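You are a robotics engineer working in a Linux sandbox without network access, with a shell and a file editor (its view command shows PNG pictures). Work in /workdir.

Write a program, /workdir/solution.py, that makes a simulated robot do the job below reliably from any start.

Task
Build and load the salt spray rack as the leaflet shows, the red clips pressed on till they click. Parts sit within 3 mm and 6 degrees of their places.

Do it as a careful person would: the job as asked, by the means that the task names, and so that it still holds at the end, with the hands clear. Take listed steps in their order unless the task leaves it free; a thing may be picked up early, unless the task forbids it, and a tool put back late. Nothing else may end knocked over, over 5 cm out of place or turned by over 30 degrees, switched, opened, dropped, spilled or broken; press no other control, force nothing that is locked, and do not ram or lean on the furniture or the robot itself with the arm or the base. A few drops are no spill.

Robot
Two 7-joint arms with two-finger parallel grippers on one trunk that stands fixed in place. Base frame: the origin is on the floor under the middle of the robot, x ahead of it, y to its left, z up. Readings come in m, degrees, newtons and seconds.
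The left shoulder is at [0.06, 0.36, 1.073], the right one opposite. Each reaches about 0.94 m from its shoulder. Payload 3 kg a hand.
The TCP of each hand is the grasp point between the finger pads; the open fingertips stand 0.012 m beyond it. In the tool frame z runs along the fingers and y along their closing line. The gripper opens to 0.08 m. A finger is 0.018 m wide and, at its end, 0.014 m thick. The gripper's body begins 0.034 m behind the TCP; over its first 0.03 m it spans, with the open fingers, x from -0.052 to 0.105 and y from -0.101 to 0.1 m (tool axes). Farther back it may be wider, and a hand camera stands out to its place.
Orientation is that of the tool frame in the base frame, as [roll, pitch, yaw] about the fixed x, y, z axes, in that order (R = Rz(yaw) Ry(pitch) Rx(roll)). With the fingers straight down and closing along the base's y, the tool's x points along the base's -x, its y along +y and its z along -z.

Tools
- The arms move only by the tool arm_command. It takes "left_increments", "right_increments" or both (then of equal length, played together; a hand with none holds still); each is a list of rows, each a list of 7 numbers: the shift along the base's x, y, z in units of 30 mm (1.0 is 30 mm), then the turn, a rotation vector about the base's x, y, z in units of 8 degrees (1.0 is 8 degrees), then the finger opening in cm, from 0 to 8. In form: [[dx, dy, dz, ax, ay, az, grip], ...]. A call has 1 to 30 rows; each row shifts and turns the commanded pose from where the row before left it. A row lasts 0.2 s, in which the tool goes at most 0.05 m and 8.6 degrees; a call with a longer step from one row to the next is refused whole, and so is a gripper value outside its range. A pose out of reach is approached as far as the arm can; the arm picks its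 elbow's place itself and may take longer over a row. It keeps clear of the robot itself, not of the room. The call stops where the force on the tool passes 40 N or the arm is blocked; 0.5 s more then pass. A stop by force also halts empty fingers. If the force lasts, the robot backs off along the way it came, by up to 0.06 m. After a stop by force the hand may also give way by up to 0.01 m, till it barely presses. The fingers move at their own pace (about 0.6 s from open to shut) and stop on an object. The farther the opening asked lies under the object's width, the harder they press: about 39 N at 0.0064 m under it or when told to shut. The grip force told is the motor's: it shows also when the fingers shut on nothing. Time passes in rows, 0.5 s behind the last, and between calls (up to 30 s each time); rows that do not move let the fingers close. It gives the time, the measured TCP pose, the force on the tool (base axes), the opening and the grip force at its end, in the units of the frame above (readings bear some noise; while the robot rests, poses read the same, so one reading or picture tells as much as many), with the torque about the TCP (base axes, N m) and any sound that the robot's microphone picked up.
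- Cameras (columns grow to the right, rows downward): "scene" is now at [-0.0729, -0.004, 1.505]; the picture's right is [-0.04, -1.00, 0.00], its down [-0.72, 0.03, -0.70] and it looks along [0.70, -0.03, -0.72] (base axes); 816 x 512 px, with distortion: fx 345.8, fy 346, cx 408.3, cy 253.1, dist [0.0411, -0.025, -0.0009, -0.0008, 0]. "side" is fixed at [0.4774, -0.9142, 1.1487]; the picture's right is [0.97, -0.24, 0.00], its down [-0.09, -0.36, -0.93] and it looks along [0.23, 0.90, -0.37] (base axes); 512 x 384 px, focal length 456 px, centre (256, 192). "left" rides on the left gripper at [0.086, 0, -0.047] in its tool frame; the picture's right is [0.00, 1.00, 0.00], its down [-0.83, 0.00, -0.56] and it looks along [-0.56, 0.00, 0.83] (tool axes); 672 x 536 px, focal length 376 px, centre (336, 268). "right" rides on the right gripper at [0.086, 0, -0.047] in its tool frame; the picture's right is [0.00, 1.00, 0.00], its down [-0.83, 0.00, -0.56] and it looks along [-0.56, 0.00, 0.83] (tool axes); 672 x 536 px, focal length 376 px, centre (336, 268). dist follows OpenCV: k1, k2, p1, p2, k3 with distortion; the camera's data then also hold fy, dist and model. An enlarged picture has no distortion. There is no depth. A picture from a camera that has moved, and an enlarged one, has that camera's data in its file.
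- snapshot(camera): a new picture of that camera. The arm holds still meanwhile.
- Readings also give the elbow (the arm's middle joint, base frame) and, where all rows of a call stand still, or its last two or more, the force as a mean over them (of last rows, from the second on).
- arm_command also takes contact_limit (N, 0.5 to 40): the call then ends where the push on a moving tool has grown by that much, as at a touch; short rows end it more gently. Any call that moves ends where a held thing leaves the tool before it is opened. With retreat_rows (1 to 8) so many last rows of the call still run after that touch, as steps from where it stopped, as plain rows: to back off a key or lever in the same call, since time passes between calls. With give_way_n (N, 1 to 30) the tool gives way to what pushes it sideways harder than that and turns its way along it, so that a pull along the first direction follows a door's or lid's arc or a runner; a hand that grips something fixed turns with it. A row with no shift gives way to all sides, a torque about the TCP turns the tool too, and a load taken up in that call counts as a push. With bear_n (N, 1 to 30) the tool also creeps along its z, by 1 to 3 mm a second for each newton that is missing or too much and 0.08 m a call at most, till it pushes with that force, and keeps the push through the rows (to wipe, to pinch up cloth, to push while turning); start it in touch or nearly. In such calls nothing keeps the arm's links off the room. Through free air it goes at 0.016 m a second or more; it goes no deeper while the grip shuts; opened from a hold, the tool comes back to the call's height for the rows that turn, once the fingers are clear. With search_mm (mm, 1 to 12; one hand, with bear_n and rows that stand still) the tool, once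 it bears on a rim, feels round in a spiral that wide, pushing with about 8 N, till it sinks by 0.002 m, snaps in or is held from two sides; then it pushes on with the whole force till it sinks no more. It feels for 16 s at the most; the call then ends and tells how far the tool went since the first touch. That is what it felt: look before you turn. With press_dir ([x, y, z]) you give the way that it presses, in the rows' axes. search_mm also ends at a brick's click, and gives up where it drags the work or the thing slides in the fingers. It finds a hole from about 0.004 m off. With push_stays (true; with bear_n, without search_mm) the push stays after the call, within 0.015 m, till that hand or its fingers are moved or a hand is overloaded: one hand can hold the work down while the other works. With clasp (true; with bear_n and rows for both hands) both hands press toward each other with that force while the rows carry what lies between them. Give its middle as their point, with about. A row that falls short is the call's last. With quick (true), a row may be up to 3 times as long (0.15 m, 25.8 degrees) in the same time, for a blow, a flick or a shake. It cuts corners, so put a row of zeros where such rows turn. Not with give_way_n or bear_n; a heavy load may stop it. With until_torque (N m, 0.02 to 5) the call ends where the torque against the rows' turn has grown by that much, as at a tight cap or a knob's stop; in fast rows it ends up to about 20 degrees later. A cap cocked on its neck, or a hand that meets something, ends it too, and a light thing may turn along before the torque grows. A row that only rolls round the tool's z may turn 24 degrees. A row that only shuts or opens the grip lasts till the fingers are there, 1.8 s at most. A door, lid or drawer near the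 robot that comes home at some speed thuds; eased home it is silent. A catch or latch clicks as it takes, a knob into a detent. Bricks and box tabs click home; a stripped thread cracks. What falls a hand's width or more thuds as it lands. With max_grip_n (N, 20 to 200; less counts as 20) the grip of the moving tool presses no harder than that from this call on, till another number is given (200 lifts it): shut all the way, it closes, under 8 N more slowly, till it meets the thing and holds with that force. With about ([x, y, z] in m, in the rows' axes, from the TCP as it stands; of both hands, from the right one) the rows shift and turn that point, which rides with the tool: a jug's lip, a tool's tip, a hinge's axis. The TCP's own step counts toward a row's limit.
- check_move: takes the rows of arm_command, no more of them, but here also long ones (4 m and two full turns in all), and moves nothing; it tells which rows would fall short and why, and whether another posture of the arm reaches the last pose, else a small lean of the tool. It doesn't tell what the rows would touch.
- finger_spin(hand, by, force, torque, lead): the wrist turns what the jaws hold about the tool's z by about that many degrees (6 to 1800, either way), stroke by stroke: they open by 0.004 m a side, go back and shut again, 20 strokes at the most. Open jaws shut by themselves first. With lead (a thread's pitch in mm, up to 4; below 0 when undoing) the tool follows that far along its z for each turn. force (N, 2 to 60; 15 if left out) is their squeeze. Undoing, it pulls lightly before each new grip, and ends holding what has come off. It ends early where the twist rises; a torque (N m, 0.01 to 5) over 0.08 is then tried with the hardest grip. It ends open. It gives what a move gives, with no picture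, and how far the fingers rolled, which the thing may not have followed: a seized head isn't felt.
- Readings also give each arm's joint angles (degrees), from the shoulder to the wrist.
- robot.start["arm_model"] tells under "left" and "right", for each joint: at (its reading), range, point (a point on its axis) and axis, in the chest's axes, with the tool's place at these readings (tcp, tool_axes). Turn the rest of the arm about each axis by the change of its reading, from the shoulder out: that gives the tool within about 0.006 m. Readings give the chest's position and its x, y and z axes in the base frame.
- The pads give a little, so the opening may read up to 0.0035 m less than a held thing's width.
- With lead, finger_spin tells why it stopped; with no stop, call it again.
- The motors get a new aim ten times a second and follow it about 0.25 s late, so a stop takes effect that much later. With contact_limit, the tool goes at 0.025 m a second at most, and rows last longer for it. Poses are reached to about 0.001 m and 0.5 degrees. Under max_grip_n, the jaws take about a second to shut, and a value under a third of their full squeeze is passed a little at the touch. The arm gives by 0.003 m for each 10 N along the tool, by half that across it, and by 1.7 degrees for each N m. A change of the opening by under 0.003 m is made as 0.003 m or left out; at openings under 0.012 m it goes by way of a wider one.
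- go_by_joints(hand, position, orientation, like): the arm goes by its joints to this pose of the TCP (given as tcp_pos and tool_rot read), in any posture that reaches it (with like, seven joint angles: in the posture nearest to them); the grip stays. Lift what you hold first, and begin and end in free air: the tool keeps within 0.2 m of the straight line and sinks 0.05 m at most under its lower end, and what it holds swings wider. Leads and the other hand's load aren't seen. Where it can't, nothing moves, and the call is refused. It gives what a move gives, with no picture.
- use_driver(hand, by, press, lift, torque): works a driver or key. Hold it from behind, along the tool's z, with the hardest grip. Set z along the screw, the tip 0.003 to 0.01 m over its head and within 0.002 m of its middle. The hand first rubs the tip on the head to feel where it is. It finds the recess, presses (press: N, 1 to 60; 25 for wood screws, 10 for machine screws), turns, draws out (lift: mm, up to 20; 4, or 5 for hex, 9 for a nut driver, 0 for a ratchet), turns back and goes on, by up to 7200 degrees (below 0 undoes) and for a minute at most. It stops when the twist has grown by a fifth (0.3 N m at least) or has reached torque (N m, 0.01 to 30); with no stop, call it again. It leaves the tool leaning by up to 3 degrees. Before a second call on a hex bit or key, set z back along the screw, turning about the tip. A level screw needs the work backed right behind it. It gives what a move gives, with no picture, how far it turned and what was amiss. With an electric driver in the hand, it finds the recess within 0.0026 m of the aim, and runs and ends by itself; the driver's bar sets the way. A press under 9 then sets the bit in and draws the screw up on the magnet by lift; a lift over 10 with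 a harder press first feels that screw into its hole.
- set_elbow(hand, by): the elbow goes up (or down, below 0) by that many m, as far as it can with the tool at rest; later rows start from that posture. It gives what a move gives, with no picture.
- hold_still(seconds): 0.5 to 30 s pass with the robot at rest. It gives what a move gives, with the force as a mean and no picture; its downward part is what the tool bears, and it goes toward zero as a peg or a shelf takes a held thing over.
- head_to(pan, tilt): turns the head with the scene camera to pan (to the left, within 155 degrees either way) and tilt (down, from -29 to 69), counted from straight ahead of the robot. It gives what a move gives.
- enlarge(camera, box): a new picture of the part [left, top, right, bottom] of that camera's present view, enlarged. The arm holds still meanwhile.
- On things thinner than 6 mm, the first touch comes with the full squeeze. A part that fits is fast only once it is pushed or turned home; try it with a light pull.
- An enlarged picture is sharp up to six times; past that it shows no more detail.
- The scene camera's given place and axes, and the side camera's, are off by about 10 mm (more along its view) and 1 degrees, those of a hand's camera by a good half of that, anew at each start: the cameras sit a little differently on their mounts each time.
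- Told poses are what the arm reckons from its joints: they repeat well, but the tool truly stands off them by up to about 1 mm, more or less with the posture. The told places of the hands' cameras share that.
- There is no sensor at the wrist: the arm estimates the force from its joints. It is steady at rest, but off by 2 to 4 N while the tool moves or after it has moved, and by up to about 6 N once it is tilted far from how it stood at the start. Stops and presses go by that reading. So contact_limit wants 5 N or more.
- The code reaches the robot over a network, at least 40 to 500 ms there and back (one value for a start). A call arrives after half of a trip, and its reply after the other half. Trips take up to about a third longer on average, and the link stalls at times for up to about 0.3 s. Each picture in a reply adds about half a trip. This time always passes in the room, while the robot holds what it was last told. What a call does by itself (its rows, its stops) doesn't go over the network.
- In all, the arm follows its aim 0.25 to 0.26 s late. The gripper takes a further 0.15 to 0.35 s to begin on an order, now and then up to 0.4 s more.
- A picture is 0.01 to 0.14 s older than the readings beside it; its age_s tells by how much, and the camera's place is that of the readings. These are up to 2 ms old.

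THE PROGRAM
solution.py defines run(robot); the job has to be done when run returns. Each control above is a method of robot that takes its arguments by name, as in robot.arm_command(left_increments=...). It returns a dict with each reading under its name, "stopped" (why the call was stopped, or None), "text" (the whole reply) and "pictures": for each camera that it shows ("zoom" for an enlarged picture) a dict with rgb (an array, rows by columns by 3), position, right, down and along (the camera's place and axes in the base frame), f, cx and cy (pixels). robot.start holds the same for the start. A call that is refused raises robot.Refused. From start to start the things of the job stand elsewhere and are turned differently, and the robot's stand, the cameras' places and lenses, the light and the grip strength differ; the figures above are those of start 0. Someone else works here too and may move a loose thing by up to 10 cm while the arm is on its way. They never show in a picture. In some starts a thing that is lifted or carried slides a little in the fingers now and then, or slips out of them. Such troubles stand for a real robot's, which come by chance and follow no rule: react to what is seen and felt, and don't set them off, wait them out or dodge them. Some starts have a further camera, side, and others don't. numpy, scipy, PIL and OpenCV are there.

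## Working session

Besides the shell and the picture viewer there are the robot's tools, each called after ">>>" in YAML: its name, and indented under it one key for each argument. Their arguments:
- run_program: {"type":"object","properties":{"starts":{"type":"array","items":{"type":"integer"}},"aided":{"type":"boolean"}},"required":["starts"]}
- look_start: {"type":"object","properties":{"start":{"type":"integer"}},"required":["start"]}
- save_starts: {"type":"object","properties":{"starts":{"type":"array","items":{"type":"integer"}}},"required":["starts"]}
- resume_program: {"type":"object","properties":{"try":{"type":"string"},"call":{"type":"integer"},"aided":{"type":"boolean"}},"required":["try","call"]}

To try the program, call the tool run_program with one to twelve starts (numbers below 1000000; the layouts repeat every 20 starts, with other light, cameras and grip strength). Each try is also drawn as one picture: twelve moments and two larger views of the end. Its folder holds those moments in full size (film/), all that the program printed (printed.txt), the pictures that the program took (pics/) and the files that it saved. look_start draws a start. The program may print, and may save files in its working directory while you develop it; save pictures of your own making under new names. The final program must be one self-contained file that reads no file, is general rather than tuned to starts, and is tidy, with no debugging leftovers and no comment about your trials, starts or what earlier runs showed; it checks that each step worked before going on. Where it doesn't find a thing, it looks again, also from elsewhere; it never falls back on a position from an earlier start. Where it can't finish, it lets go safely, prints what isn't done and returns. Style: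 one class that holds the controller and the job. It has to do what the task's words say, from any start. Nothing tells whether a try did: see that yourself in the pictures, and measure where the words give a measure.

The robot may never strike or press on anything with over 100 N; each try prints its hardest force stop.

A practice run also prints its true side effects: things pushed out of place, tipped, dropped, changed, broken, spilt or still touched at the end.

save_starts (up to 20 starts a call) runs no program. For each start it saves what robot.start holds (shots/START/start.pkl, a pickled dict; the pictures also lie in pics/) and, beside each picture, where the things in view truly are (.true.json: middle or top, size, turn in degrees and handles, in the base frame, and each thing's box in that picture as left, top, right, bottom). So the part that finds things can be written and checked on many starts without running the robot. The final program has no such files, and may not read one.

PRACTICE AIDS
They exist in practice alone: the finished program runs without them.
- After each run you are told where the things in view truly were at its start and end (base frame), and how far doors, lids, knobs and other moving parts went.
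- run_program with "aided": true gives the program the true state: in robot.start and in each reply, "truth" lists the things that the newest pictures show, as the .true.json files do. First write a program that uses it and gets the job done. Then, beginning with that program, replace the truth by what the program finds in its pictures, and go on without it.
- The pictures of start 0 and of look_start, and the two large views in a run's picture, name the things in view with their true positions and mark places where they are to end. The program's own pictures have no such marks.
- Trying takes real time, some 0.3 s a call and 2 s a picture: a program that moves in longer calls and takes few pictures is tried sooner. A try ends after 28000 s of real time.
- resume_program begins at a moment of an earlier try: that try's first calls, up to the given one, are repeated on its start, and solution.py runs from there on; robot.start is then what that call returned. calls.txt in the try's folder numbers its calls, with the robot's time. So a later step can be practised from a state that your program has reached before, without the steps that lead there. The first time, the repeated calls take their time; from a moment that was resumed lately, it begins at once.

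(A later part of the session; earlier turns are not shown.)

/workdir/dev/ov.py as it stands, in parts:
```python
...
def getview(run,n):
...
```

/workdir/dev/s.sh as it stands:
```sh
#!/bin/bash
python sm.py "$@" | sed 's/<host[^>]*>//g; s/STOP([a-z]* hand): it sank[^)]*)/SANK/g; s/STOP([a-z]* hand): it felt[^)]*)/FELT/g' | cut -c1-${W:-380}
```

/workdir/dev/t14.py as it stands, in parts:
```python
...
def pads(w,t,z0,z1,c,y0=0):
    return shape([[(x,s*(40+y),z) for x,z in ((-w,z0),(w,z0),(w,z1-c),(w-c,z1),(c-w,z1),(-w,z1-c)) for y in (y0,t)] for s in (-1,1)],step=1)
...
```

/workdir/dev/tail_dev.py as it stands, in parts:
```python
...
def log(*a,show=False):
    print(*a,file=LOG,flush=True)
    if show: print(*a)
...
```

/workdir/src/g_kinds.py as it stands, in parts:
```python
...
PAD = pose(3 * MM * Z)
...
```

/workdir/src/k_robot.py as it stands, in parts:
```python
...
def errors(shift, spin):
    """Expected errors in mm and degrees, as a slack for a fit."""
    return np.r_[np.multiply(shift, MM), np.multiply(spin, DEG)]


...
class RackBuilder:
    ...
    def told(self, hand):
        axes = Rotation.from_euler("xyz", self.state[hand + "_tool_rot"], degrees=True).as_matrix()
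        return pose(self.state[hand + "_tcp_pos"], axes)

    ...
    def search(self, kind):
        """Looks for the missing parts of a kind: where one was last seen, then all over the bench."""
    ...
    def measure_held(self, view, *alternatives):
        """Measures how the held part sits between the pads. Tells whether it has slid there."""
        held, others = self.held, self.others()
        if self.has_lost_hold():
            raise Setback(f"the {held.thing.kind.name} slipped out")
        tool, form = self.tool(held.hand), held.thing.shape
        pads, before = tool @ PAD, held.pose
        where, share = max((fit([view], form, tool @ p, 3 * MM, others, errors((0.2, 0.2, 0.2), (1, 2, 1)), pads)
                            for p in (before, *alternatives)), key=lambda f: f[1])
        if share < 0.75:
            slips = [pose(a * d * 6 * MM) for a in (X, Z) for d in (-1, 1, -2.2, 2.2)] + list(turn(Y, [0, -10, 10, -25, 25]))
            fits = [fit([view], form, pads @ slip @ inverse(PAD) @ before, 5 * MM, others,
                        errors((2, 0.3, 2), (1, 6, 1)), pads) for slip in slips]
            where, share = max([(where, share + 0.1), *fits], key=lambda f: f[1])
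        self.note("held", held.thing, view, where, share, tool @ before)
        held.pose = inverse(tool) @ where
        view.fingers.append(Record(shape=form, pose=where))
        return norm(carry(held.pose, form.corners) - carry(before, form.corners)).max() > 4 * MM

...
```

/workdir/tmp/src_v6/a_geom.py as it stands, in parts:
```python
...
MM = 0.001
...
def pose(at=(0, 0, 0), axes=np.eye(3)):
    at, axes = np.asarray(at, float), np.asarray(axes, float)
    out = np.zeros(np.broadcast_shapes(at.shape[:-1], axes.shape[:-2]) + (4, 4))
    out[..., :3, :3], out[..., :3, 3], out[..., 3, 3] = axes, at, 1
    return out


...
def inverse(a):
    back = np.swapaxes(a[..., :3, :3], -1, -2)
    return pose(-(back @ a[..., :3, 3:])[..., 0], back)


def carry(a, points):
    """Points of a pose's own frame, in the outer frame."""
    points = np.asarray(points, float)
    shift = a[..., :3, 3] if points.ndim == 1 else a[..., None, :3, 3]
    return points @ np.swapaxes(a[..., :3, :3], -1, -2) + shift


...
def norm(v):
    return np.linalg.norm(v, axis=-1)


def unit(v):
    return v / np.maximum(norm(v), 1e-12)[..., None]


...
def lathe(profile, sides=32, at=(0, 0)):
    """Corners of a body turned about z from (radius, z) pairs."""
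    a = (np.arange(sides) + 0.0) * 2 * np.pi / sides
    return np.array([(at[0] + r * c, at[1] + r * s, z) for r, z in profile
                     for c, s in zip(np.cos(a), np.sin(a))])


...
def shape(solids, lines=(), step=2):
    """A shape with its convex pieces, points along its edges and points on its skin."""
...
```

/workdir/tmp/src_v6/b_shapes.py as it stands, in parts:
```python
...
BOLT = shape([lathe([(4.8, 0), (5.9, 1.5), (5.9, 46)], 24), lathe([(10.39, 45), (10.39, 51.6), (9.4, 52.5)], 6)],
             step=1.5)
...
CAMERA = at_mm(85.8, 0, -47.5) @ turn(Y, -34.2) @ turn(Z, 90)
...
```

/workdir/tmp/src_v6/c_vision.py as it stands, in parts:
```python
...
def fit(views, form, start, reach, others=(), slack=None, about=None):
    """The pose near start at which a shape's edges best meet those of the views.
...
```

```bash
cd /workdir/runs; for x in 017_start31:249 018_start43:259 021_start65:399 021_start65:438 021_start66:792 018_start54:191 018_start43:224 021_start65:350; do r=${x%:*}; n=${x#*:}; echo "== $x"; grep -A32 "#$n look" $r/log.txt | awk '/CHECKPOINT/{exit} {print}' | grep -E "held|inserted|SETBACK|PUT|sits" | cut -c1-100; done
```

```text
== 017_start31:249
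   held yellow bolt share 0.86 moved [-2.8  1.9 -4.5] [0.7 0.5 0.1]
PUT  seat cost 9.3 lean 49 give [0 0] lift 32.8 open 29 at [0.78  0.093 0.844]
   held yellow bolt share 0.79 moved [ 0.2 -0.1 -0.1] [-0.6  0.  -0.3]
   inserted short 16.5 miss [  0.4  -0.5 -16.5] [-0.4  0.4  0.2]
  #254 755s arm_c r n=2 {'bear_n': 9, 'search_mm': 4, 'press_dir': [0.00032714794480805386, 0.003769
   inserted short -0.9 miss [-5.3 -2.2  0.9] [-0.1  0.6  0.1]
   sits yellow bolt share 0.86 moved [-0.  -0.2  0.1] [ 0.2 -0.2  3.6]
== 018_start43:259
   held black bolt share 0.81 moved [ 1.2  2.1 -5.7] [ 3.1 -1.7 -0.2]
PUT  seat cost 8.1 lean 36 give [0 0] lift 30.1 open 29 at [ 0.729 -0.044  0.843]
   held black bolt share 0.68 moved [-0.1  0.1  0.1] [ 0.5  0.2 -0.2]
   inserted short 18.3 miss [ -0.7   0.4 -18.3] [0.2 0.3 0.1]
  #264 707s arm_c l n=2 {'bear_n': 9, 'search_mm': 4, 'press_dir': [0.0010068043305688729, 0.0013920
   inserted short 0.1 miss [-4.6  3.1 -0.1] [-0.1  1.1 -0.1]
   sits black bolt share 0.77 moved [ 0.6 -1.2  0.3] [-0.2 -0.4  0.2]
== 021_start65:399
   held black bolt share 0.78 moved [ 0.6 -0.1 -7.4] [-0.1  0.4 -0.1]
PUT  seat cost 0.9 lean 31 give 0 lift 0.0 open 26 at [ 0.744 -0.053  0.847]
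SETBACK #403 test drop
== 021_start65:438
   held black bolt share 0.87 moved [ 1.3 -1.5 -4.7] [ 0.6 -0.2  0.4]
PUT  seat cost 8.9 lean 40 give 0 lift 31.6 open 29 at [ 0.743 -0.067  0.844]
   held black bolt share 0.81 moved [ 0. -0. -0.] [ 0.2  0.6 -0.3]
   inserted short 15.8 miss [ -0.7   0.2 -15.8] [-0.   0.4 -0.2]
   inserted short 15.7 miss [ -0.1   0.2 -15.7] [-0.1  0.2 -0.1]
   inserted short 15.7 miss [ -0.8   1.3 -15.7] [-0.3  0.4  1.1]
SETBACK #445 the black bolt did not go in
PUT  seat cost 9.7 lean 40 give 0 lift 31.5 open 29 at [ 0.73  -0.044  0.845]
   held black bolt share 0.79 moved [-0.   0.1 -0.1] [ 0.7 -0.2  0.2]
   inserted short 15.8 miss [  0.6  -0.8 -15.8] [-0.1  0.1  0.1]
   inserted short 15.8 miss [  0.1  -0.3 -15.8] [-0.3  0.3  0.1]
   inserted short 15.7 miss [  1.1  -0.5 -15.7] [ 0.   0.4 -0.2]
SETBACK #453 the black bolt did not go in
== 021_start66:792
   held yellow bolt share 0.74 moved [ 0.4 -3.5 -4.8] [ 3.7  0.4 -0.1]
PUT  seat cost 7.5 lean 44 give 0 lift 33.9 open 29 at [ 0.78  -0.007  0.844]
SETBACK #796 test drop
== 018_start54:191
   held cheek share 0.84 moved [ 3.6  0.4 -5.7] [ 0.8 -4.3 -0.4]
PUT  seat cost 1.0 lean 25 give [0 0] lift 0.0 open 16 at [ 0.817 -0.035  0.819]
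   held cheek share 0.83 moved [ 0.1  0.1 -0.1] [ 0.4 -0.1  0.6]
   inserted short 25.1 miss [ -1.3   1.4 -25.1] [-0.2  0.   0.3]
   inserted short 25.1 miss [ -2.2   0.4 -25.1] [0.1 0.3 0.1]
SETBACK #198 the cheek did not go in
PUT  seat cost 0.9 lean 24 give [0 0] lift 0.0 open 16 at [ 0.817 -0.034  0.82 ]
   held cheek share 0.90 moved [ 0.1 -0.  -0.2] [ 0.   0.5 -0.2]
   inserted short 24.9 miss [ -0.2   0.8 -24.9] [-0.   0.2  0.2]
   inserted short 24.9 miss [ -1.7   0.8 -25. ] [0.1 0.3 0.2]
SETBACK #205 the cheek did not go in
PUT  seat cost 0.8 lean 25 give [0 0] lift 0.0 open 16 at [ 0.817 -0.034  0.82 ]
   held cheek share 0.89 moved [-0.3  0.  -0.1] [-0.   0.6 -0.1]
== 018_start43:224
   held yellow bolt share 0.90 moved [ 0.2  0.4 -3.4] [-0.  -0.7 -0.4]
   inserted short 1.1 miss [-0.2 -0.1 -1.1] [-0.  0. -0.]
   sits yellow bolt share 0.78 moved [ 0.8 -0.5 -0. ] [ 0.8  1.4 -0.3]
== 021_start65:350
   held black bolt share 0.87 moved [ 0.8  0.7 -3. ] [ 0.5 -0.9 -0.2]
   inserted short 0.5 miss [-0.3  0.5 -0.5] [ 0.4 -0.1  0.4]
   sits black bolt share 0.76 moved [-0.1 -0.3 -0. ] [ 0.4 -0.  -0. ]
```

```bash
cd /workdir/dev; sed -n 60,75p ../src/b_shapes.py; grep -n "^def shape" -A32 ../src/a_geom.py; cat > t35.py <<'E'
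from ck import *
import re
runs=sorted(glob.glob('/workdir/runs/01[6-9]_*')+glob.glob('/workdir/runs/02[1-7]_*'))
def B(r,top=28): return shape([lathe([(4.8,0),(r,1.5),(r,top)],24),lathe([(5.9,top),(5.9,46)],24),lathe([(10.39,45),(10.39,51.6),(9.4,52.5)],6)],step=BOLT.step/MM) if 0 else shape([lathe([(4.8,0),(r,1.2),(r,46)],24),lathe([(10.39,45),(10.39,51.6),(9.4,52.5)],6)],step=BOLT.step/MM)
forms={r:B(r) for r in (5.9,5.7,5.5,5.3)}
res={0:[],1:[]}
for run in runs:
    if not os.path.exists(run+'/log.txt'): continue
    L=open(run+'/log.txt').read().split('\n'); op=0
    for a,l in zip(L,L[1:]):
        m=re.search(r' op ([\d.]+) ',a); op=float(m[1]) if m else op
        m=re.match(r'\s+held (.*bolt) share ([\d.]+) moved \[(.*?)\]',l)
        if not m: continue
        k=int(op<0.014)
        if len(res[k])>40: continue
        n=int(a.split()[0][1:]); v,d,things,fits=getview(run,n)
        tool=v.told@inverse(CAMERA); before=d['held']; pads=tool@PAD; sight=unit(pads[:3,3]-v.camera[:3,3])
        if norm(np.array(m[3].split(),float))>1: continue
        row=[]
        for r,form in forms.items():
            w0,s0=fit([v],form,tool@before,3*MM,[],errors((0.2,0.2,0.2),(1,2,1)),pads)
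            w,s=fit([v],form,pose(sight*5.5*MM)@tool@before,3*MM,[],errors((0.2,0.2,0.2),(1,2,1)),pads)
            row+=[s0,s]
        res[k].append(row)
for k in res: print('shank' if k else 'head',len(res[k]),np.round(np.mean(res[k],0),2))
E
OMP_NUM_THREADS=1 python t35.py
```

```text
            [line for y in (-HOLE_PITCH, 0, HOLE_PITCH) for z, facing in ((12, Z), (0, -Z))
             for line in outline(lathe([(6.7, z)], 18, (0, y)), facing)])

CLIP = shape([box(85.6, 15.6, (9.2, 19.8)), box(22, (4.3, 7.8), (0, 10)), box(22, (-7.8, -4.3), (0, 10))], step=1.5)

BOLT = shape([lathe([(4.8, 0), (5.9, 1.5), (5.9, 46)], 24), lathe([(10.39, 45), (10.39, 51.6), (9.4, 52.5)], 6)],
             step=1.5)

PANEL = shape([box(2, 50, (0, 70))])

COLLECTOR = shape([lathe([(16, 0), (16, 60)])], outline(lathe([(12.4, 60)]), Z))

FUNNEL = shape([lathe([(5, 0), (5, 26)], 24), lathe([(5, 25), (28, 53), (28, 63)])], outline(lathe([(26.5, 63)]), Z))

LEAFLET = shape([carry(turn(Y, 30), box((0, 4), 420, (3, 302))), box((0, 195), 420, (0, 3))], step=10)
TUB = shape([box(300, y, (0, 76)) for y in ((104, 108), (-108, -104))]
134:def shape(solids, lines=(), step=2):
135-    """A shape with its convex pieces, points along its edges and points on its skin."""
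136-    pieces = [convex_piece(s) for s in solids]
137-    edges = edge_points([e for p in pieces for e in p.edges] + list(lines), pieces, step)
138-    faces = np.concatenate([p.faces for p in pieces])
139-    area = norm(np.cross(faces[:, 1] - faces[:, 0], faces[:, 2] - faces[:, 0])) / 2
140-    random = np.random.default_rng(0)
141-    chosen = random.choice(len(faces), 600, p=area / area.sum())
142-    skin = np.einsum("nk,nkd->nd", random.dirichlet((1, 1, 1), len(chosen)), faces[chosen])
143-    skin = skin[depth_outside(pieces, skin, MM) > -0.01 * MM]
144-    corners = np.concatenate(solids) * MM
145-    return Record(pieces=pieces, edges=edges, skin=skin, corners=corners[ConvexHull(corners).vertices],
146-                  low=corners.min(0), high=corners.max(0), step=step * MM)
147-
148-
149-def assembly(things, frame):
150-    """Some things as one rigid shape in a frame, as far as a fit needs it."""
151-    pieces, edges = [], []
152-    for thing in things:
153-        where, own = inverse(frame) @ thing.pose, thing.shape.edges
154-        for piece in thing.shape.pieces:
155-            corners, normals = carry(where, piece.faces.reshape(-1, 3)), piece.normals @ where[:3, :3].T
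156-            pieces.append(Record(normals=normals, offsets=piece.offsets - normals @ where[:3, 3],
157-                                 low=corners.min(0), high=corners.max(0)))
158-        edges.append([carry(where, own.at), *(a @ where[:3, :3].T for a in (own.along, own.n1, own.n2)), own.sharp])
159-    at, along, n1, n2, sharp = map(np.concatenate, zip(*edges))
160-    return Record(pieces=pieces, edges=Record(at=at, along=along, n1=n1, n2=n2, sharp=sharp))
161-
162-
163-def lowest(form, where):
164-    return carry(where, form.corners)[..., 2].min(-1)
165-
166-
head 41 [0.86 0.78 0.86 0.74 0.82 0.72 0.79 0.71]
shank 41 [0.73 0.68 0.74 0.67 0.76 0.64 0.74 0.63]
```

```bash
cd /workdir; python - <<'E'
p='src/k_robot.py'; s=open(p).read()
def rep(a,b):
    global s
    assert s.count(a)==1,a
    s=s.replace(a,b)
rep('''            where, share = max([(where, share + 0.1), *fits], key=lambda f: f[1])
''','''            spot, sight = carry(inverse(tool @ before), pads[:3, 3]), unit(pads[:3, 3] - view.camera[:3, 3])
            where, share = max([(where, share + 0.1), *fits],
                               key=lambda f: f[1] - 35 * max(abs((carry(f[0], spot) - pads[:3, 3]) @ sight), 2 * MM))
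''')
rep('''        """Measures how the held part sits between the pads. Tells whether it has slid there."""''',
'''        """Measures how the held part sits between the pads. Tells whether it has slid there.
        A slide along the line of sight hardly shows, so it takes more to be believed."""''')
open(p,'w').write(s)
p='src/b_shapes.py'; s=open(p).read()
rep("(5.9, 1.5), (5.9, 46)","(5.7, 1.3), (5.7, 46)")
open(p,'w').write(s)
E
python dev/build.py tail_dev; cat tmp/cfg.json
```

```text
{}
```

>>> run_program:
  starts: [101,106,108,111,112]

```text
start 101: the program ran to its end; ended at 1052 s after 347 calls; force stops 0; side effects: none; picture: runs/028_start101/film.png
truly, at the start (base frame, m): rack cheek middle [0.695, 0.272, 0.785], turned -95.0 degrees; hanger bar middle [0.797, 0.178, 0.764], turned -95.0 degrees; rack cheek middle [0.689, 0.207, 0.785], turned -95.0 degrees; hanger bar middle [0.927, 0.231, 0.746], turned 109.0 degrees; zinc sample bolt middle [0.919, -0.424, 0.766], turned 91.0 degrees; zinc sample bolt middle [0.727, -0.469, 0.774], turned -15.0 degrees; passivated sample bolt middle [0.693, -0.244, 0.766], turned 44.0 degrees; passivated sample bolt middle [0.715, -0.29, 0.774], turned -90.0 degrees; oxide sample bolt middle [0.696, -0.365, 0.774], turned 5.0 degrees; oxide sample bolt middle [0.827, -0.443, 0.774], turned 20.0 degrees; fog collector middle [0.785, -0.29, 0.778], turned -90.0 degrees; fog funnel middle [0.905, -0.347, 0.757], turned -20.0 degrees; reference panel middle [0.785, -0.428, 0.783], turned -90.0 degrees; locking clip middle [0.659, 0.337, 0.748], turned -85.0 degrees; locking clip middle [0.629, 0.004, 0.748], turned 132.0 degrees; frame board middle [0.752, 0.182, 0.751], turned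 -95.0 degrees
truly, at the end (base frame, m): rack cheek middle [0.818, -0.015, 0.791], turned -90.0 degrees; hanger bar middle [0.792, -0.1, 0.822], turned -90.0 degrees; rack cheek middle [0.818, -0.185, 0.791], turned -90.0 degrees; hanger bar middle [0.844, -0.101, 0.822], turned -90.0 degrees; zinc sample bolt middle [0.792, -0.05, 0.81], turned 30.0 degrees; zinc sample bolt middle [0.844, -0.051, 0.81], turned 150.0 degrees; passivated sample bolt middle [0.792, -0.1, 0.81], turned 150.0 degrees; passivated sample bolt middle [0.844, -0.101, 0.81], turned 90.0 degrees; oxide sample bolt middle [0.792, -0.15, 0.81], turned -150.0 degrees; oxide sample bolt middle [0.843, -0.15, 0.81], turned 90.0 degrees; fog collector middle [0.73, -0.03, 0.784], turned -142.0 degrees; fog funnel middle [0.73, -0.03, 0.811], turned 44.0 degrees; reference panel middle [0.736, -0.155, 0.79], turned -90.0 degrees; locking clip middle [0.818, -0.015, 0.83], turned -90.0 degrees; locking clip middle [0.818, -0.185, 0.83], turned -90.0 degrees
survey done, missing []
SETBACK #74 the bar slid in the fingers
SETBACK #203 the hand was stopped on its way
seated 15 of 15, calls 347, sim 1052 s, real 1205 s

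start 106: the program ran to its end; ended at 694 s after 289 calls; force stops 0; side effects: none; picture: runs/028_start106/film.png
truly, at the start (base frame, m): rack cheek middle [0.695, 0.35, 0.785], turned -90.0 degrees; hanger bar middle [0.805, 0.265, 0.764], turned -90.0 degrees; rack cheek middle [0.695, 0.285, 0.785], turned -90.0 degrees; hanger bar middle [0.905, 0.219, 0.753], turned -53.0 degrees; zinc sample bolt middle [0.679, -0.382, 0.766], turned -117.0 degrees; zinc sample bolt middle [0.69, -0.313, 0.774], turned -29.0 degrees; passivated sample bolt middle [0.64, -0.161, 0.774], turned -132.0 degrees; passivated sample bolt middle [0.788, -0.203, 0.774], turned 10.0 degrees; oxide sample bolt middle [0.707, -0.229, 0.774], turned 41.0 degrees; oxide sample bolt middle [0.628, -0.402, 0.766], turned 164.0 degrees; fog collector middle [0.757, -0.159, 0.778], turned 100.0 degrees; fog funnel middle [0.845, -0.322, 0.779], turned -177.0 degrees; reference panel middle [0.785, -0.328, 0.783], turned -90.0 degrees; locking clip middle [0.741, 0.423, 0.748], turned 68.0 degrees; locking clip middle [0.692, 0.132, 0.75], turned -91.0 degrees; specimen board middle [0.75, -0.26, 0.756], turned -90.0 degrees
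truly, at the end (base frame, m): rack cheek middle [0.818, -0.085, 0.791], turned 90.0 degrees; hanger bar middle [0.844, 0.0, 0.822], turned -90.0 degrees; rack cheek middle [0.818, 0.085, 0.791], turned -90.0 degrees; hanger bar middle [0.792, 0.0, 0.822], turned -90.0 degrees; zinc sample bolt middle [0.845, 0.05, 0.81], turned 90.0 degrees; zinc sample bolt middle [0.791, 0.05, 0.81], turned 31.0 degrees; passivated sample bolt middle [0.844, 0.001, 0.81], turned 29.0 degrees; passivated sample bolt middle [0.792, -0.001, 0.81], turned 30.0 degrees; oxide sample bolt middle [0.844, -0.049, 0.81], turned 90.0 degrees; oxide sample bolt middle [0.792, -0.051, 0.81], turned 91.0 degrees; fog collector middle [0.73, 0.07, 0.784], turned 74.0 degrees; fog funnel middle [0.73, 0.07, 0.811], turned -154.0 degrees; reference panel middle [0.736, -0.055, 0.79], turned -90.0 degrees; locking clip middle [0.818, -0.085, 0.83], turned -90.0 degrees; locking clip middle [0.818, 0.085, 0.83], turned 90.0 degrees
survey done, missing []
SETBACK #123 the clip did not go in
seated 15 of 15, calls 289, sim 694 s, real 915 s

start 108: the program ran to its end; ended at 745 s after 316 calls; force stops 0; side effects: none; picture: runs/028_start108/film.png
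truly, at the start (base frame, m): rack cheek middle [0.608, 0.349, 0.785], turned -83.0 degrees; hanger bar middle [0.729, 0.326, 0.764], turned -86.0 degrees; rack cheek middle [0.617, 0.285, 0.785], turned -83.0 degrees; hanger bar middle [0.879, 0.223, 0.746], turned 91.0 degrees; zinc sample bolt middle [0.551, -0.315, 0.766], turned 163.0 degrees; zinc sample bolt middle [0.636, -0.343, 0.774], turned -53.0 degrees; passivated sample bolt middle [0.55, -0.181, 0.766], turned 3.0 degrees; passivated sample bolt middle [0.656, -0.142, 0.753], turned 173.0 degrees; oxide sample bolt middle [0.681, -0.239, 0.774], turned 5.0 degrees; oxide sample bolt middle [0.79, -0.335, 0.774], turned -116.0 degrees; fog collector middle [0.738, -0.152, 0.778], turned 124.0 degrees; fog funnel middle [0.786, -0.23, 0.779], turned 9.0 degrees; reference panel middle [0.735, -0.328, 0.783], turned -90.0 degrees; locking clip middle [0.529, 0.249, 0.75], turned -160.0 degrees; locking clip middle [0.574, -0.007, 0.748], turned -84.0 degrees; specimen board middle [0.7, -0.26, 0.756], turned -90.0 degrees
truly, at the end (base frame, m): rack cheek middle [0.768, -0.085, 0.791], turned 90.0 degrees; hanger bar middle [0.795, 0.0, 0.822], turned -90.0 degrees; rack cheek middle [0.769, 0.085, 0.791], turned -90.0 degrees; hanger bar middle [0.743, -0.001, 0.822], turned 90.0 degrees; zinc sample bolt middle [0.795, 0.05, 0.81], turned 149.0 degrees; zinc sample bolt middle [0.743, 0.049, 0.81], turned -149.0 degrees; passivated sample bolt middle [0.795, -0.001, 0.81], turned 149.0 degrees; passivated sample bolt middle [0.743, -0.001, 0.81], turned -90.0 degrees; oxide sample bolt middle [0.743, -0.05, 0.81], turned -91.0 degrees; oxide sample bolt middle [0.795, -0.051, 0.81], turned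 150.0 degrees; fog collector middle [0.68, 0.07, 0.784], turned 58.0 degrees; fog funnel middle [0.68, 0.07, 0.811], turned 23.0 degrees; reference panel middle [0.686, -0.055, 0.79], turned -90.0 degrees; locking clip middle [0.769, 0.085, 0.83], turned 90.0 degrees; locking clip middle [0.768, -0.085, 0.83], turned 90.0 degrees
survey done, missing []
SETBACK #42 the fingers did not close well on the yellow bolt
seated 15 of 15, calls 316, sim 745 s, real 915 s

start 111: the program ran to its end; ended at 1276 s after 496 calls; force stops 0; side effects: none; picture: runs/028_start111/film.png
truly, at the start (base frame, m): rack cheek middle [0.696, 0.449, 0.785], turned -88.0 degrees; hanger bar middle [0.807, 0.405, 0.764], turned 81.0 degrees; rack cheek middle [0.699, 0.384, 0.785], turned -88.0 degrees; hanger bar middle [0.908, 0.423, 0.752], turned 109.0 degrees; zinc sample bolt middle [0.686, -0.3, 0.748], turned -65.0 degrees; zinc sample bolt middle [0.749, -0.301, 0.766], turned 95.0 degrees; passivated sample bolt middle [0.645, -0.018, 0.766], turned 18.0 degrees; passivated sample bolt middle [0.74, -0.043, 0.753], turned -162.0 degrees; oxide sample bolt middle [0.716, -0.134, 0.774], turned -1.0 degrees; oxide sample bolt middle [0.685, -0.181, 0.774], turned -125.0 degrees; fog collector middle [0.785, -0.09, 0.778], turned -90.0 degrees; fog funnel middle [0.868, -0.255, 0.779], turned 1.0 degrees; reference panel middle [0.785, -0.228, 0.783], turned -90.0 degrees; locking clip middle [0.696, 0.324, 0.763], turned -88.0 degrees; locking clip middle [0.624, 0.235, 0.75], turned -106.0 degrees; specimen board middle [0.75, -0.16, 0.756], turned -90.0 degrees
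truly, at the end (base frame, m): rack cheek middle [0.818, 0.185, 0.791], turned -90.0 degrees; hanger bar middle [0.844, 0.101, 0.822], turned 90.0 degrees; rack cheek middle [0.818, 0.015, 0.791], turned 90.0 degrees; hanger bar middle [0.791, 0.1, 0.822], turned 90.0 degrees; zinc sample bolt middle [0.844, 0.151, 0.81], turned 31.0 degrees; zinc sample bolt middle [0.791, 0.15, 0.81], turned 89.0 degrees; passivated sample bolt middle [0.843, 0.1, 0.81], turned -150.0 degrees; passivated sample bolt middle [0.792, 0.1, 0.81], turned 91.0 degrees; oxide sample bolt middle [0.792, 0.05, 0.81], turned -90.0 degrees; oxide sample bolt middle [0.844, 0.05, 0.81], turned -90.0 degrees; fog collector middle [0.73, 0.17, 0.784], turned -105.0 degrees; fog funnel middle [0.73, 0.17, 0.811], turned 52.0 degrees; reference panel middle [0.735, 0.045, 0.79], turned -90.0 degrees; locking clip middle [0.818, 0.015, 0.83], turned 90.0 degrees; locking clip middle [0.818, 0.185, 0.83], turned 90.0 degrees
survey done, missing []
SETBACK #88 the bar slid in the fingers
SETBACK #113 the bar did not go in
SETBACK #116 the bar slid in the fingers
SETBACK #119 the bar slid in the fingers
SETBACK #122 the bar slid in the fingers
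SETBACK #299 the zinc bolt slid in the fingers
SETBACK #421 the yellow bolt did not come up
seated 15 of 15, calls 496, sim 1276 s, real 1516 s

start 112: the program ran to its end; ended at 717 s after 296 calls; force stops 0; side effects: none; picture: runs/028_start112/film.png
truly, at the start (base frame, m): rack cheek middle [0.617, 0.343, 0.785], turned -85.0 degrees; hanger bar middle [0.734, 0.269, 0.764], turned -85.0 degrees; rack cheek middle [0.623, 0.279, 0.785], turned -85.0 degrees; hanger bar middle [0.884, 0.221, 0.746], turned 93.0 degrees; zinc sample bolt middle [0.535, -0.239, 0.746], turned -93.0 degrees; zinc sample bolt middle [0.725, -0.405, 0.766], turned -54.0 degrees; passivated sample bolt middle [0.564, -0.138, 0.766], turned -20.0 degrees; passivated sample bolt middle [0.665, -0.19, 0.774], turned -90.0 degrees; oxide sample bolt middle [0.732, -0.261, 0.774], turned 99.0 degrees; oxide sample bolt middle [0.628, -0.234, 0.774], turned 136.0 degrees; fog collector middle [0.714, -0.169, 0.778], turned 61.0 degrees; fog funnel middle [0.887, -0.217, 0.771], turned 42.0 degrees; reference panel middle [0.735, -0.328, 0.783], turned -90.0 degrees; locking clip middle [0.82, 0.279, 0.756], turned 8.0 degrees; locking clip middle [0.586, -0.062, 0.748], turned 17.0 degrees; specimen board middle [0.7, -0.26, 0.756], turned -90.0 degrees
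truly, at the end (base frame, m): rack cheek middle [0.768, -0.085, 0.791], turned 90.0 degrees; hanger bar middle [0.794, -0.001, 0.822], turned -90.0 degrees; rack cheek middle [0.768, 0.085, 0.791], turned 90.0 degrees; hanger bar middle [0.742, 0.0, 0.822], turned 90.0 degrees; zinc sample bolt middle [0.742, 0.05, 0.81], turned -91.0 degrees; zinc sample bolt middle [0.794, 0.049, 0.81], turned -90.0 degrees; passivated sample bolt middle [0.742, 0.0, 0.81], turned 91.0 degrees; passivated sample bolt middle [0.794, -0.001, 0.81], turned 150.0 degrees; oxide sample bolt middle [0.794, -0.051, 0.81], turned 149.0 degrees; oxide sample bolt middle [0.742, -0.05, 0.81], turned 90.0 degrees; fog collector middle [0.68, 0.07, 0.784], turned 36.0 degrees; fog funnel middle [0.679, 0.07, 0.811], turned 57.0 degrees; reference panel middle [0.685, -0.055, 0.79], turned -90.0 degrees; locking clip middle [0.768, -0.085, 0.83], turned 90.0 degrees; locking clip middle [0.768, 0.085, 0.83], turned -90.0 degrees
survey done, missing []
seated 15 of 15, calls 296, sim 717 s, real 904 s
```

```bash
cd /workdir/dev; rm -rf ../tmp/src_v7; cp -r ../src ../tmp/src_v7; W=560 ./s.sh 028
```

```text
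== 028_start101
 survey done, missing []
#50 l cheek c1.0 l20 (0.694,0.273) | seat l19 <base 0.89 1.6mm 0deg>
#66 l bar c5.4 l30 (0.801,0.224) | seat l30 SETBACK #74 the bar slid in the fingers | seat l32
#82 DRAG l bar cost 24 [0.909 0.322 0.77 ] [-53. 149.   0.] l30
#88 <recheck frame board share 0.57> l bar c36.1 l21 g-8 (0.853,0.442) <held 0.91 1.4mm 7deg> | park l21 (0.625,-0.05)
#111 r bar c5.2 l20 (0.626,-0.093) <confirm 0.95 2.2mm 0deg> | seat l20 <base 0.88 2.0mm 0deg>  
#127 l clip c19.8 l40 g-4 (0.688,0.335) <held 0.92 0.7mm 4deg> | park l50 (0.767,0.345)
#140 l clip c5.5 l50 (0.767,0.335) <confirm 0.87 0.6mm 4deg> | seat l40 <base 0.88 2.2mm 0deg> snap(Fz 3.1)
#154 l clip c21.9 l40 (0.604,-0.011) <held 0.91 1.6mm 3deg> | park l53 (0.63,-0.124)
#195 r yellow bolt c2.4 l15 (0.693,-0.244) | seat l15 LEFT@[0.7333, -0.2063, 0.8953] SETBACK #203 the hand was stopped on its way
#250 r black bolt c3.5 l0 (0.695,-0.366) | seat l0 <held 0.88 1.6mm 1deg>
#263 l yellow bolt c14.5 l37 (0.666,-0.208) | seat l50 <base 0.92 2.2mm 0deg>
#284 r panel c0.3 l19 (0.783,-0.428) | seat l2 <base 0.89 1.7mm 0deg>
#299 r collector c0.0 l0 (0.784,-0.29) | seat l0 <sits collector 0.91 2.3mm 0deg>
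#338 <sits panel 0.86 2.2mm 2deg> <sits collector 0.87 3.5mm 1deg> seated 15 of 15, calls 347, sim 1052 s, real 1205 s
== 028_start106
 survey done, missing []
#81 l bar c4.0 l17 g4 (0.878,0.255) | seat l20  short 11.1 short 11.4 short 12.4 short 3.3 <sits bar 0.61 2.0mm 2deg>
#110 l clip c3.9 l45 (0.665,0.44) | seat l45 short 14.0 short 14.2 short 10.7 SETBACK #123 the clip did not go in | seat l44 short 2.8 snap(Fz 1.1) <base 0.92 2.3mm 0deg>
#132 l clip c27.8 l41 g-8 (0.663,0.131) <held 0.89 0.9mm 7deg> | park l51 (0.716,0.431)
#158 r zinc bolt c6.7 l35 (0.68,-0.383) <confirm 0.87 0.9mm 3deg> | seat l35 <base 0.66 1.7mm 0deg>
#202 r zinc bolt c4.4 l20 (0.688,-0.313) <confirm 0.93 0.9mm 5deg> | seat l21
#280 <sits collector 0.84 2.7mm 1deg> <sits zinc bolt 0.61 1.5mm 0deg> seated 15 of 15, calls 289, sim 694 s, real 915 s
== 028_start108
 survey done, missing []
#37 r yellow bolt c19.5 l35 (0.652,-0.138) SETBACK #42 the fingers did not close well on the yellow bolt
#78 l bar c1.3 l20 (0.73,0.327) | seat l20 
#91 l bar c12.5 l13 g8 (0.879,0.248) <held 0.93 0.7mm 8deg> | seat l13 
#171 l zinc bolt c2.6 l15 (0.551,-0.314) <confirm 0.93 1.8mm 3deg> | seat l16
#184 r yellow bolt c2.2 l10 (0.55,-0.181) <confirm 0.90 1.3mm 9deg> | seat l10
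#308 seated 15 of 15, calls 316, sim 745 s, real 915 s
== 028_start111
 survey done, missing []
#67 l bar c3.6 l20 (0.811,0.43) | seat l20 
#80 l bar c40.1 l14 g18 (0.887,0.487) <held 0.53 2.4mm 19deg> | seat l21 <held 0.53 30.6mm 25deg> SETBACK #88 the bar slid in the fingers | seat l39 <held 0.65 0.4mm 0deg>  short 14.8 short 14.8 short 15.1 short 15.1 short 15.2 short 15.2 short 14.9 short 14.9 short 15.2 short 15.2 short 15.3 short 15.3 short 16.5 short 16.5 SETBACK #113 the bar did not go in | seat l39 <held 0.58 14.8mm 10deg> SETBACK #116 the bar slid in the fingers | seat l30 <held 0.66 11.6mm 10deg> SETBACK #119 the bar slid in the fingers | seat l22 <held 0.75 1.9mm 3deg> SETBACK #1
#128 l bar c0.1 l0 (0.821,0.52) <confirm 0.96 3.6mm 2deg> | seat l0 
#141 l clip c1.6 l30 (0.697,0.323) | seat l30  snap(Fz 4.1)
#215 r zinc bolt c8.1 l40 (0.748,-0.304) <held 0.85 1.5mm 3deg> | seat l42 <base 0.87 2.1mm 0deg>
#230 DRAG l yellow bolt cost 13 [ 0.747 -0.063  0.775] [-20.  -4.   0.] l17
#237 <recheck black bolt share 0.58> <recheck zinc bolt share 0.57> r black bolt c2.7 l20 (0.717,-0.135) | seat l20 <sits black bolt 0.65 1.0mm 18deg>
#258 l black bolt c5.9 l11 (0.793,0.05) <confirm 0.81 1.4mm 10deg> | seat l9 <base 0.84 1.7mm 0deg>
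#287 l zinc bolt c14.3 l36 (0.637,-0.) <confirm 0.72 3.0mm 1deg> <held 0.66 0.4mm 3deg> | seat l47 <held 0.68 4.6mm 3deg> SETBACK #299 the zinc bolt slid in the fingers | seat l44 short 16.1 short 16.1 SANK short -1.1
#316 DRAG r yellow bolt cost 13 [ 0.736 -0.031  0.775] [23.  4.  0.] l23
#323 DRAG l yellow bolt cost 14 [ 0.744 -0.045  0.776] [-21.  -4.   0.] l16
#343 <recheck frame board share 0.59> DRAG l yellow bolt cost 12 [ 0.716 -0.042  0.774] [20.  4.  0.] l25 <confirm 0.90 2.3mm 1deg>
#365 DRAG l yellow bolt cost 13 [ 0.757 -0.062  0.779] [-21.  -3.   0.] l21 <confirm 0.87 2.3mm 0deg>
#381 DRAG l yellow bolt cost 11 [ 0.738 -0.038  0.774] [-23.   3.   0.] l6
#416 r yellow bolt c12.9 l36 (0.705,-0.38) LEFT@[0.7056, -0.3807, 0.7886] SETBACK #421 the yellow bolt did not come up
#422 <recheck funnel share 0.55> r yellow bolt c20.9 l37 (0.705,-0.374) | seat l50 <base 0.83 2.3mm 0deg>
#473 r funnel c0.7 l15 (0.867,-0.257) <confirm 0.95 1.2mm 4deg> | seat l20
#486 <base 0.81 2.0mm 0deg> seated 15 of 15, calls 496, sim 1276 s, real 1516 s
== 028_start112
 survey done, missing []
#68 l bar c1.3 l20 (0.733,0.27) | seat l20 
#81 l bar c13.0 l13 g8 (0.881,0.267) <held 0.92 1.0mm 7deg> | seat l12 
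#136 r clip c3.9 l50 (0.685,-0.428) | seat l40 <base 0.94 1.8mm 0deg> snap(Fz 6.0)
#151 r zinc bolt c4.4 l20 (0.725,-0.406) <confirm 0.92 2.2mm 5deg> | seat l21
#190 l yellow bolt c2.0 l5 (0.563,-0.138) | seat l5 <base 0.89 1.6mm 0deg>
#205 r black bolt c3.2 l25 (0.629,-0.234) | seat l25 <base 0.86 1.6mm 0deg>
#221 l zinc bolt c16.3 l37 (0.53,-0.239) | seat l48 <base 0.91 1.7mm 0deg> short 15.5 short 15.4 SANK short -1.1 <sits zinc bolt 0.70 0.3mm 4deg>
#287 <sits collector 0.88 2.4mm 0deg> seated 15 of 15, calls 296, sim 717 s, real 904 s
```

```bash
cd /workdir; sed -n 1,58p src/b_shapes.py; cat runs/02[1-8]_*/log.txt | grep "^   sits" | python -c "
import sys,re,collections,numpy as np
d=collections.defaultdict(list)
for l in sys.stdin:
    m=re.match(r'\s+sits (.*) share ([\d.]+) moved \[(.*?)\] \[(.*?)\]',l)
    if float(m[2])>0.6: d[m[1]].append(np.array((m[3]+' '+m[4]).split(),float))
for k,v in d.items(): print(k,len(v),np.round(np.median(v,0),1),np.round(np.percentile(v,90,0)-np.percentile(v,10,0),1))
"
```

```text
# ---------------------------------------------------------------------------------------------
# The things of the job. Each part's origin is its lowest point on its axis when it is in place.
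# ---------------------------------------------------------------------------------------------

def socket(length, width, depth, wall, lead, where):
    """The four walls of a slot that runs along x; their tops slope down to both sides."""
    section = [(0, -8), (0, depth), (lead, depth + lead), (wall - lead, depth + lead), (wall, depth), (wall, -8)]
    walls = []
    for s in (-1, 1):
        walls.append([(e * (length / 2 + wall), s * (width / 2 + d), z) for d, z in section for e in (-1, 1)])
        walls.append([(s * (length / 2 + d), e * (width / 2 + lead), z) for d, z in section for e in (-1, 1)])
    return [carry(where, np.array(w) * MM) / MM for w in walls]


def flat_rectangle(x, y, z):
    return [(x[0], y[0], z), (x[1], y[0], z), (x[1], y[1], z), (x[0], y[1], z)]


def at_mm(x, y, z):
    return pose(np.array([x, y, z]) * MM)


PLATE = 14
CHEEK_SEATS = [at_mm(28, y, PLATE) for y in (85, -85)]
PANEL_SLOT = at_mm(-70, -55, PLATE) @ turn(Y, 20) @ at_mm(0, 0, 4)
PANEL_SEAT = PANEL_SLOT @ at_mm(-0.15, 0, 0) @ turn(Y, 1.5)
COLLECTOR_SEAT = at_mm(-60, 70, PLATE)
NOTCH, HOLE_PITCH = 26, 50

BASE = shape([box(180, 230, (0, PLATE)), lathe([(20.5, PLATE), (20.5, PLATE + 15)], at=(-60, 70))]
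             + [w for seat in CHEEK_SEATS for w in socket(90.8, 8.8, 15, 7.2, 2, seat)]
             + socket(50.8, 2.6, 15, 4.6, 1.3, PANEL_SLOT @ turn(Z, 90)),
             outline(lathe([(16.5, PLATE + 15)], at=(-60, 70)), Z)
             + [line for y in (-50, 0, 50)
                for line in outline(flat_rectangle((-32, -20), (y - 20, y + 20), PLATE + 1), Z)], step=4)

FRAME_BOARD = shape([box(260, 220, (0, 8))]
                    + [box((-117, -13), (y - 11, y + 11), (8, 21)) for y in (20, 85)]
                    + [box((x - 5, x + 5), (-100, -30), (8, 22)) for x in (-100, -40)]
                    + [box((22, 126), (y - 5, y + 5), (8, 18)) for y in (-55, 55)], step=4)

HOLDERS = [(x, y) for x in (-95, -35) for y in (-70, 0, 70)] + [(90, 0)]
SPECIMEN_BOARD = shape([box(260, 220, (0, 8)), box((28, 42), (-100, -36), (8, 24))]
                       + [lathe([(14, 8), (14, 32)], 20, at) for at in HOLDERS],
                       [line for at in HOLDERS for line in outline(lathe([(6.2, 32)], 12, at), Z)], step=4)


def upright_slab(section, thickness):
    return np.array([(x, y, z) for x, z in section for y in (-thickness / 2, thickness / 2)])


CHEEK = shape([box(90, 8, (0, 63)),
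               upright_slab([(-17.5, 0), (17.5, 0), (17.5, 73), (15.5, 75), (-15.5, 75), (-17.5, 73)], 8)]
              + [upright_slab([(34.5 * s, 0), (45 * s, 0), (45 * s, 75), (36.5 * s, 75), (34.5 * s, 73)], 8)
                 for s in (-1, 1)])

cheek 38 [ 0.1  0.   0.6  0.1  0.1 -0.1] [0.7 0.5 0.9 0.4 0.3 0.7]
bar 38 [ 0.3 -0.2  0.1 -0.1  0.2  0. ] [0.7 1.  0.7 0.5 1.5 0.4]
zinc bolt 77 [ 0.3 -0.1  0.   0.2  0.  -0.2] [1.  1.4 0.7 2.2 1.2 2.3]
yellow bolt 81 [ 0.3  0.   0.   0.   0.  -0.1] [1.  1.6 0.7 1.5 1.4 2.7]
black bolt 78 [ 0.2 -0.1 -0.   0.   0.   0. ] [0.8 1.3 0.6 1.7 1.4 2. ]
panel 41 [ 1.5  0.1  1.  -0.1  1.6 -0.1] [0.9 0.7 2.5 0.9 1.6 0.6]
collector 36 [ 0.   0.1  1.6  0.1  0.1 -0.8] [ 1.4  1.   2.   1.4  1.7 61. ]
funnel 37 [ 0.1 -0.1  0.6 -0.2  0.2  0.1] [1.1 0.7 1.4 1.2 1.4 4.7]
```

```bash
cd /workdir/dev; OMP_NUM_THREADS=1 python ov.py 028_start111 82 86 88 91 116 122
```

```text
(no output)
```

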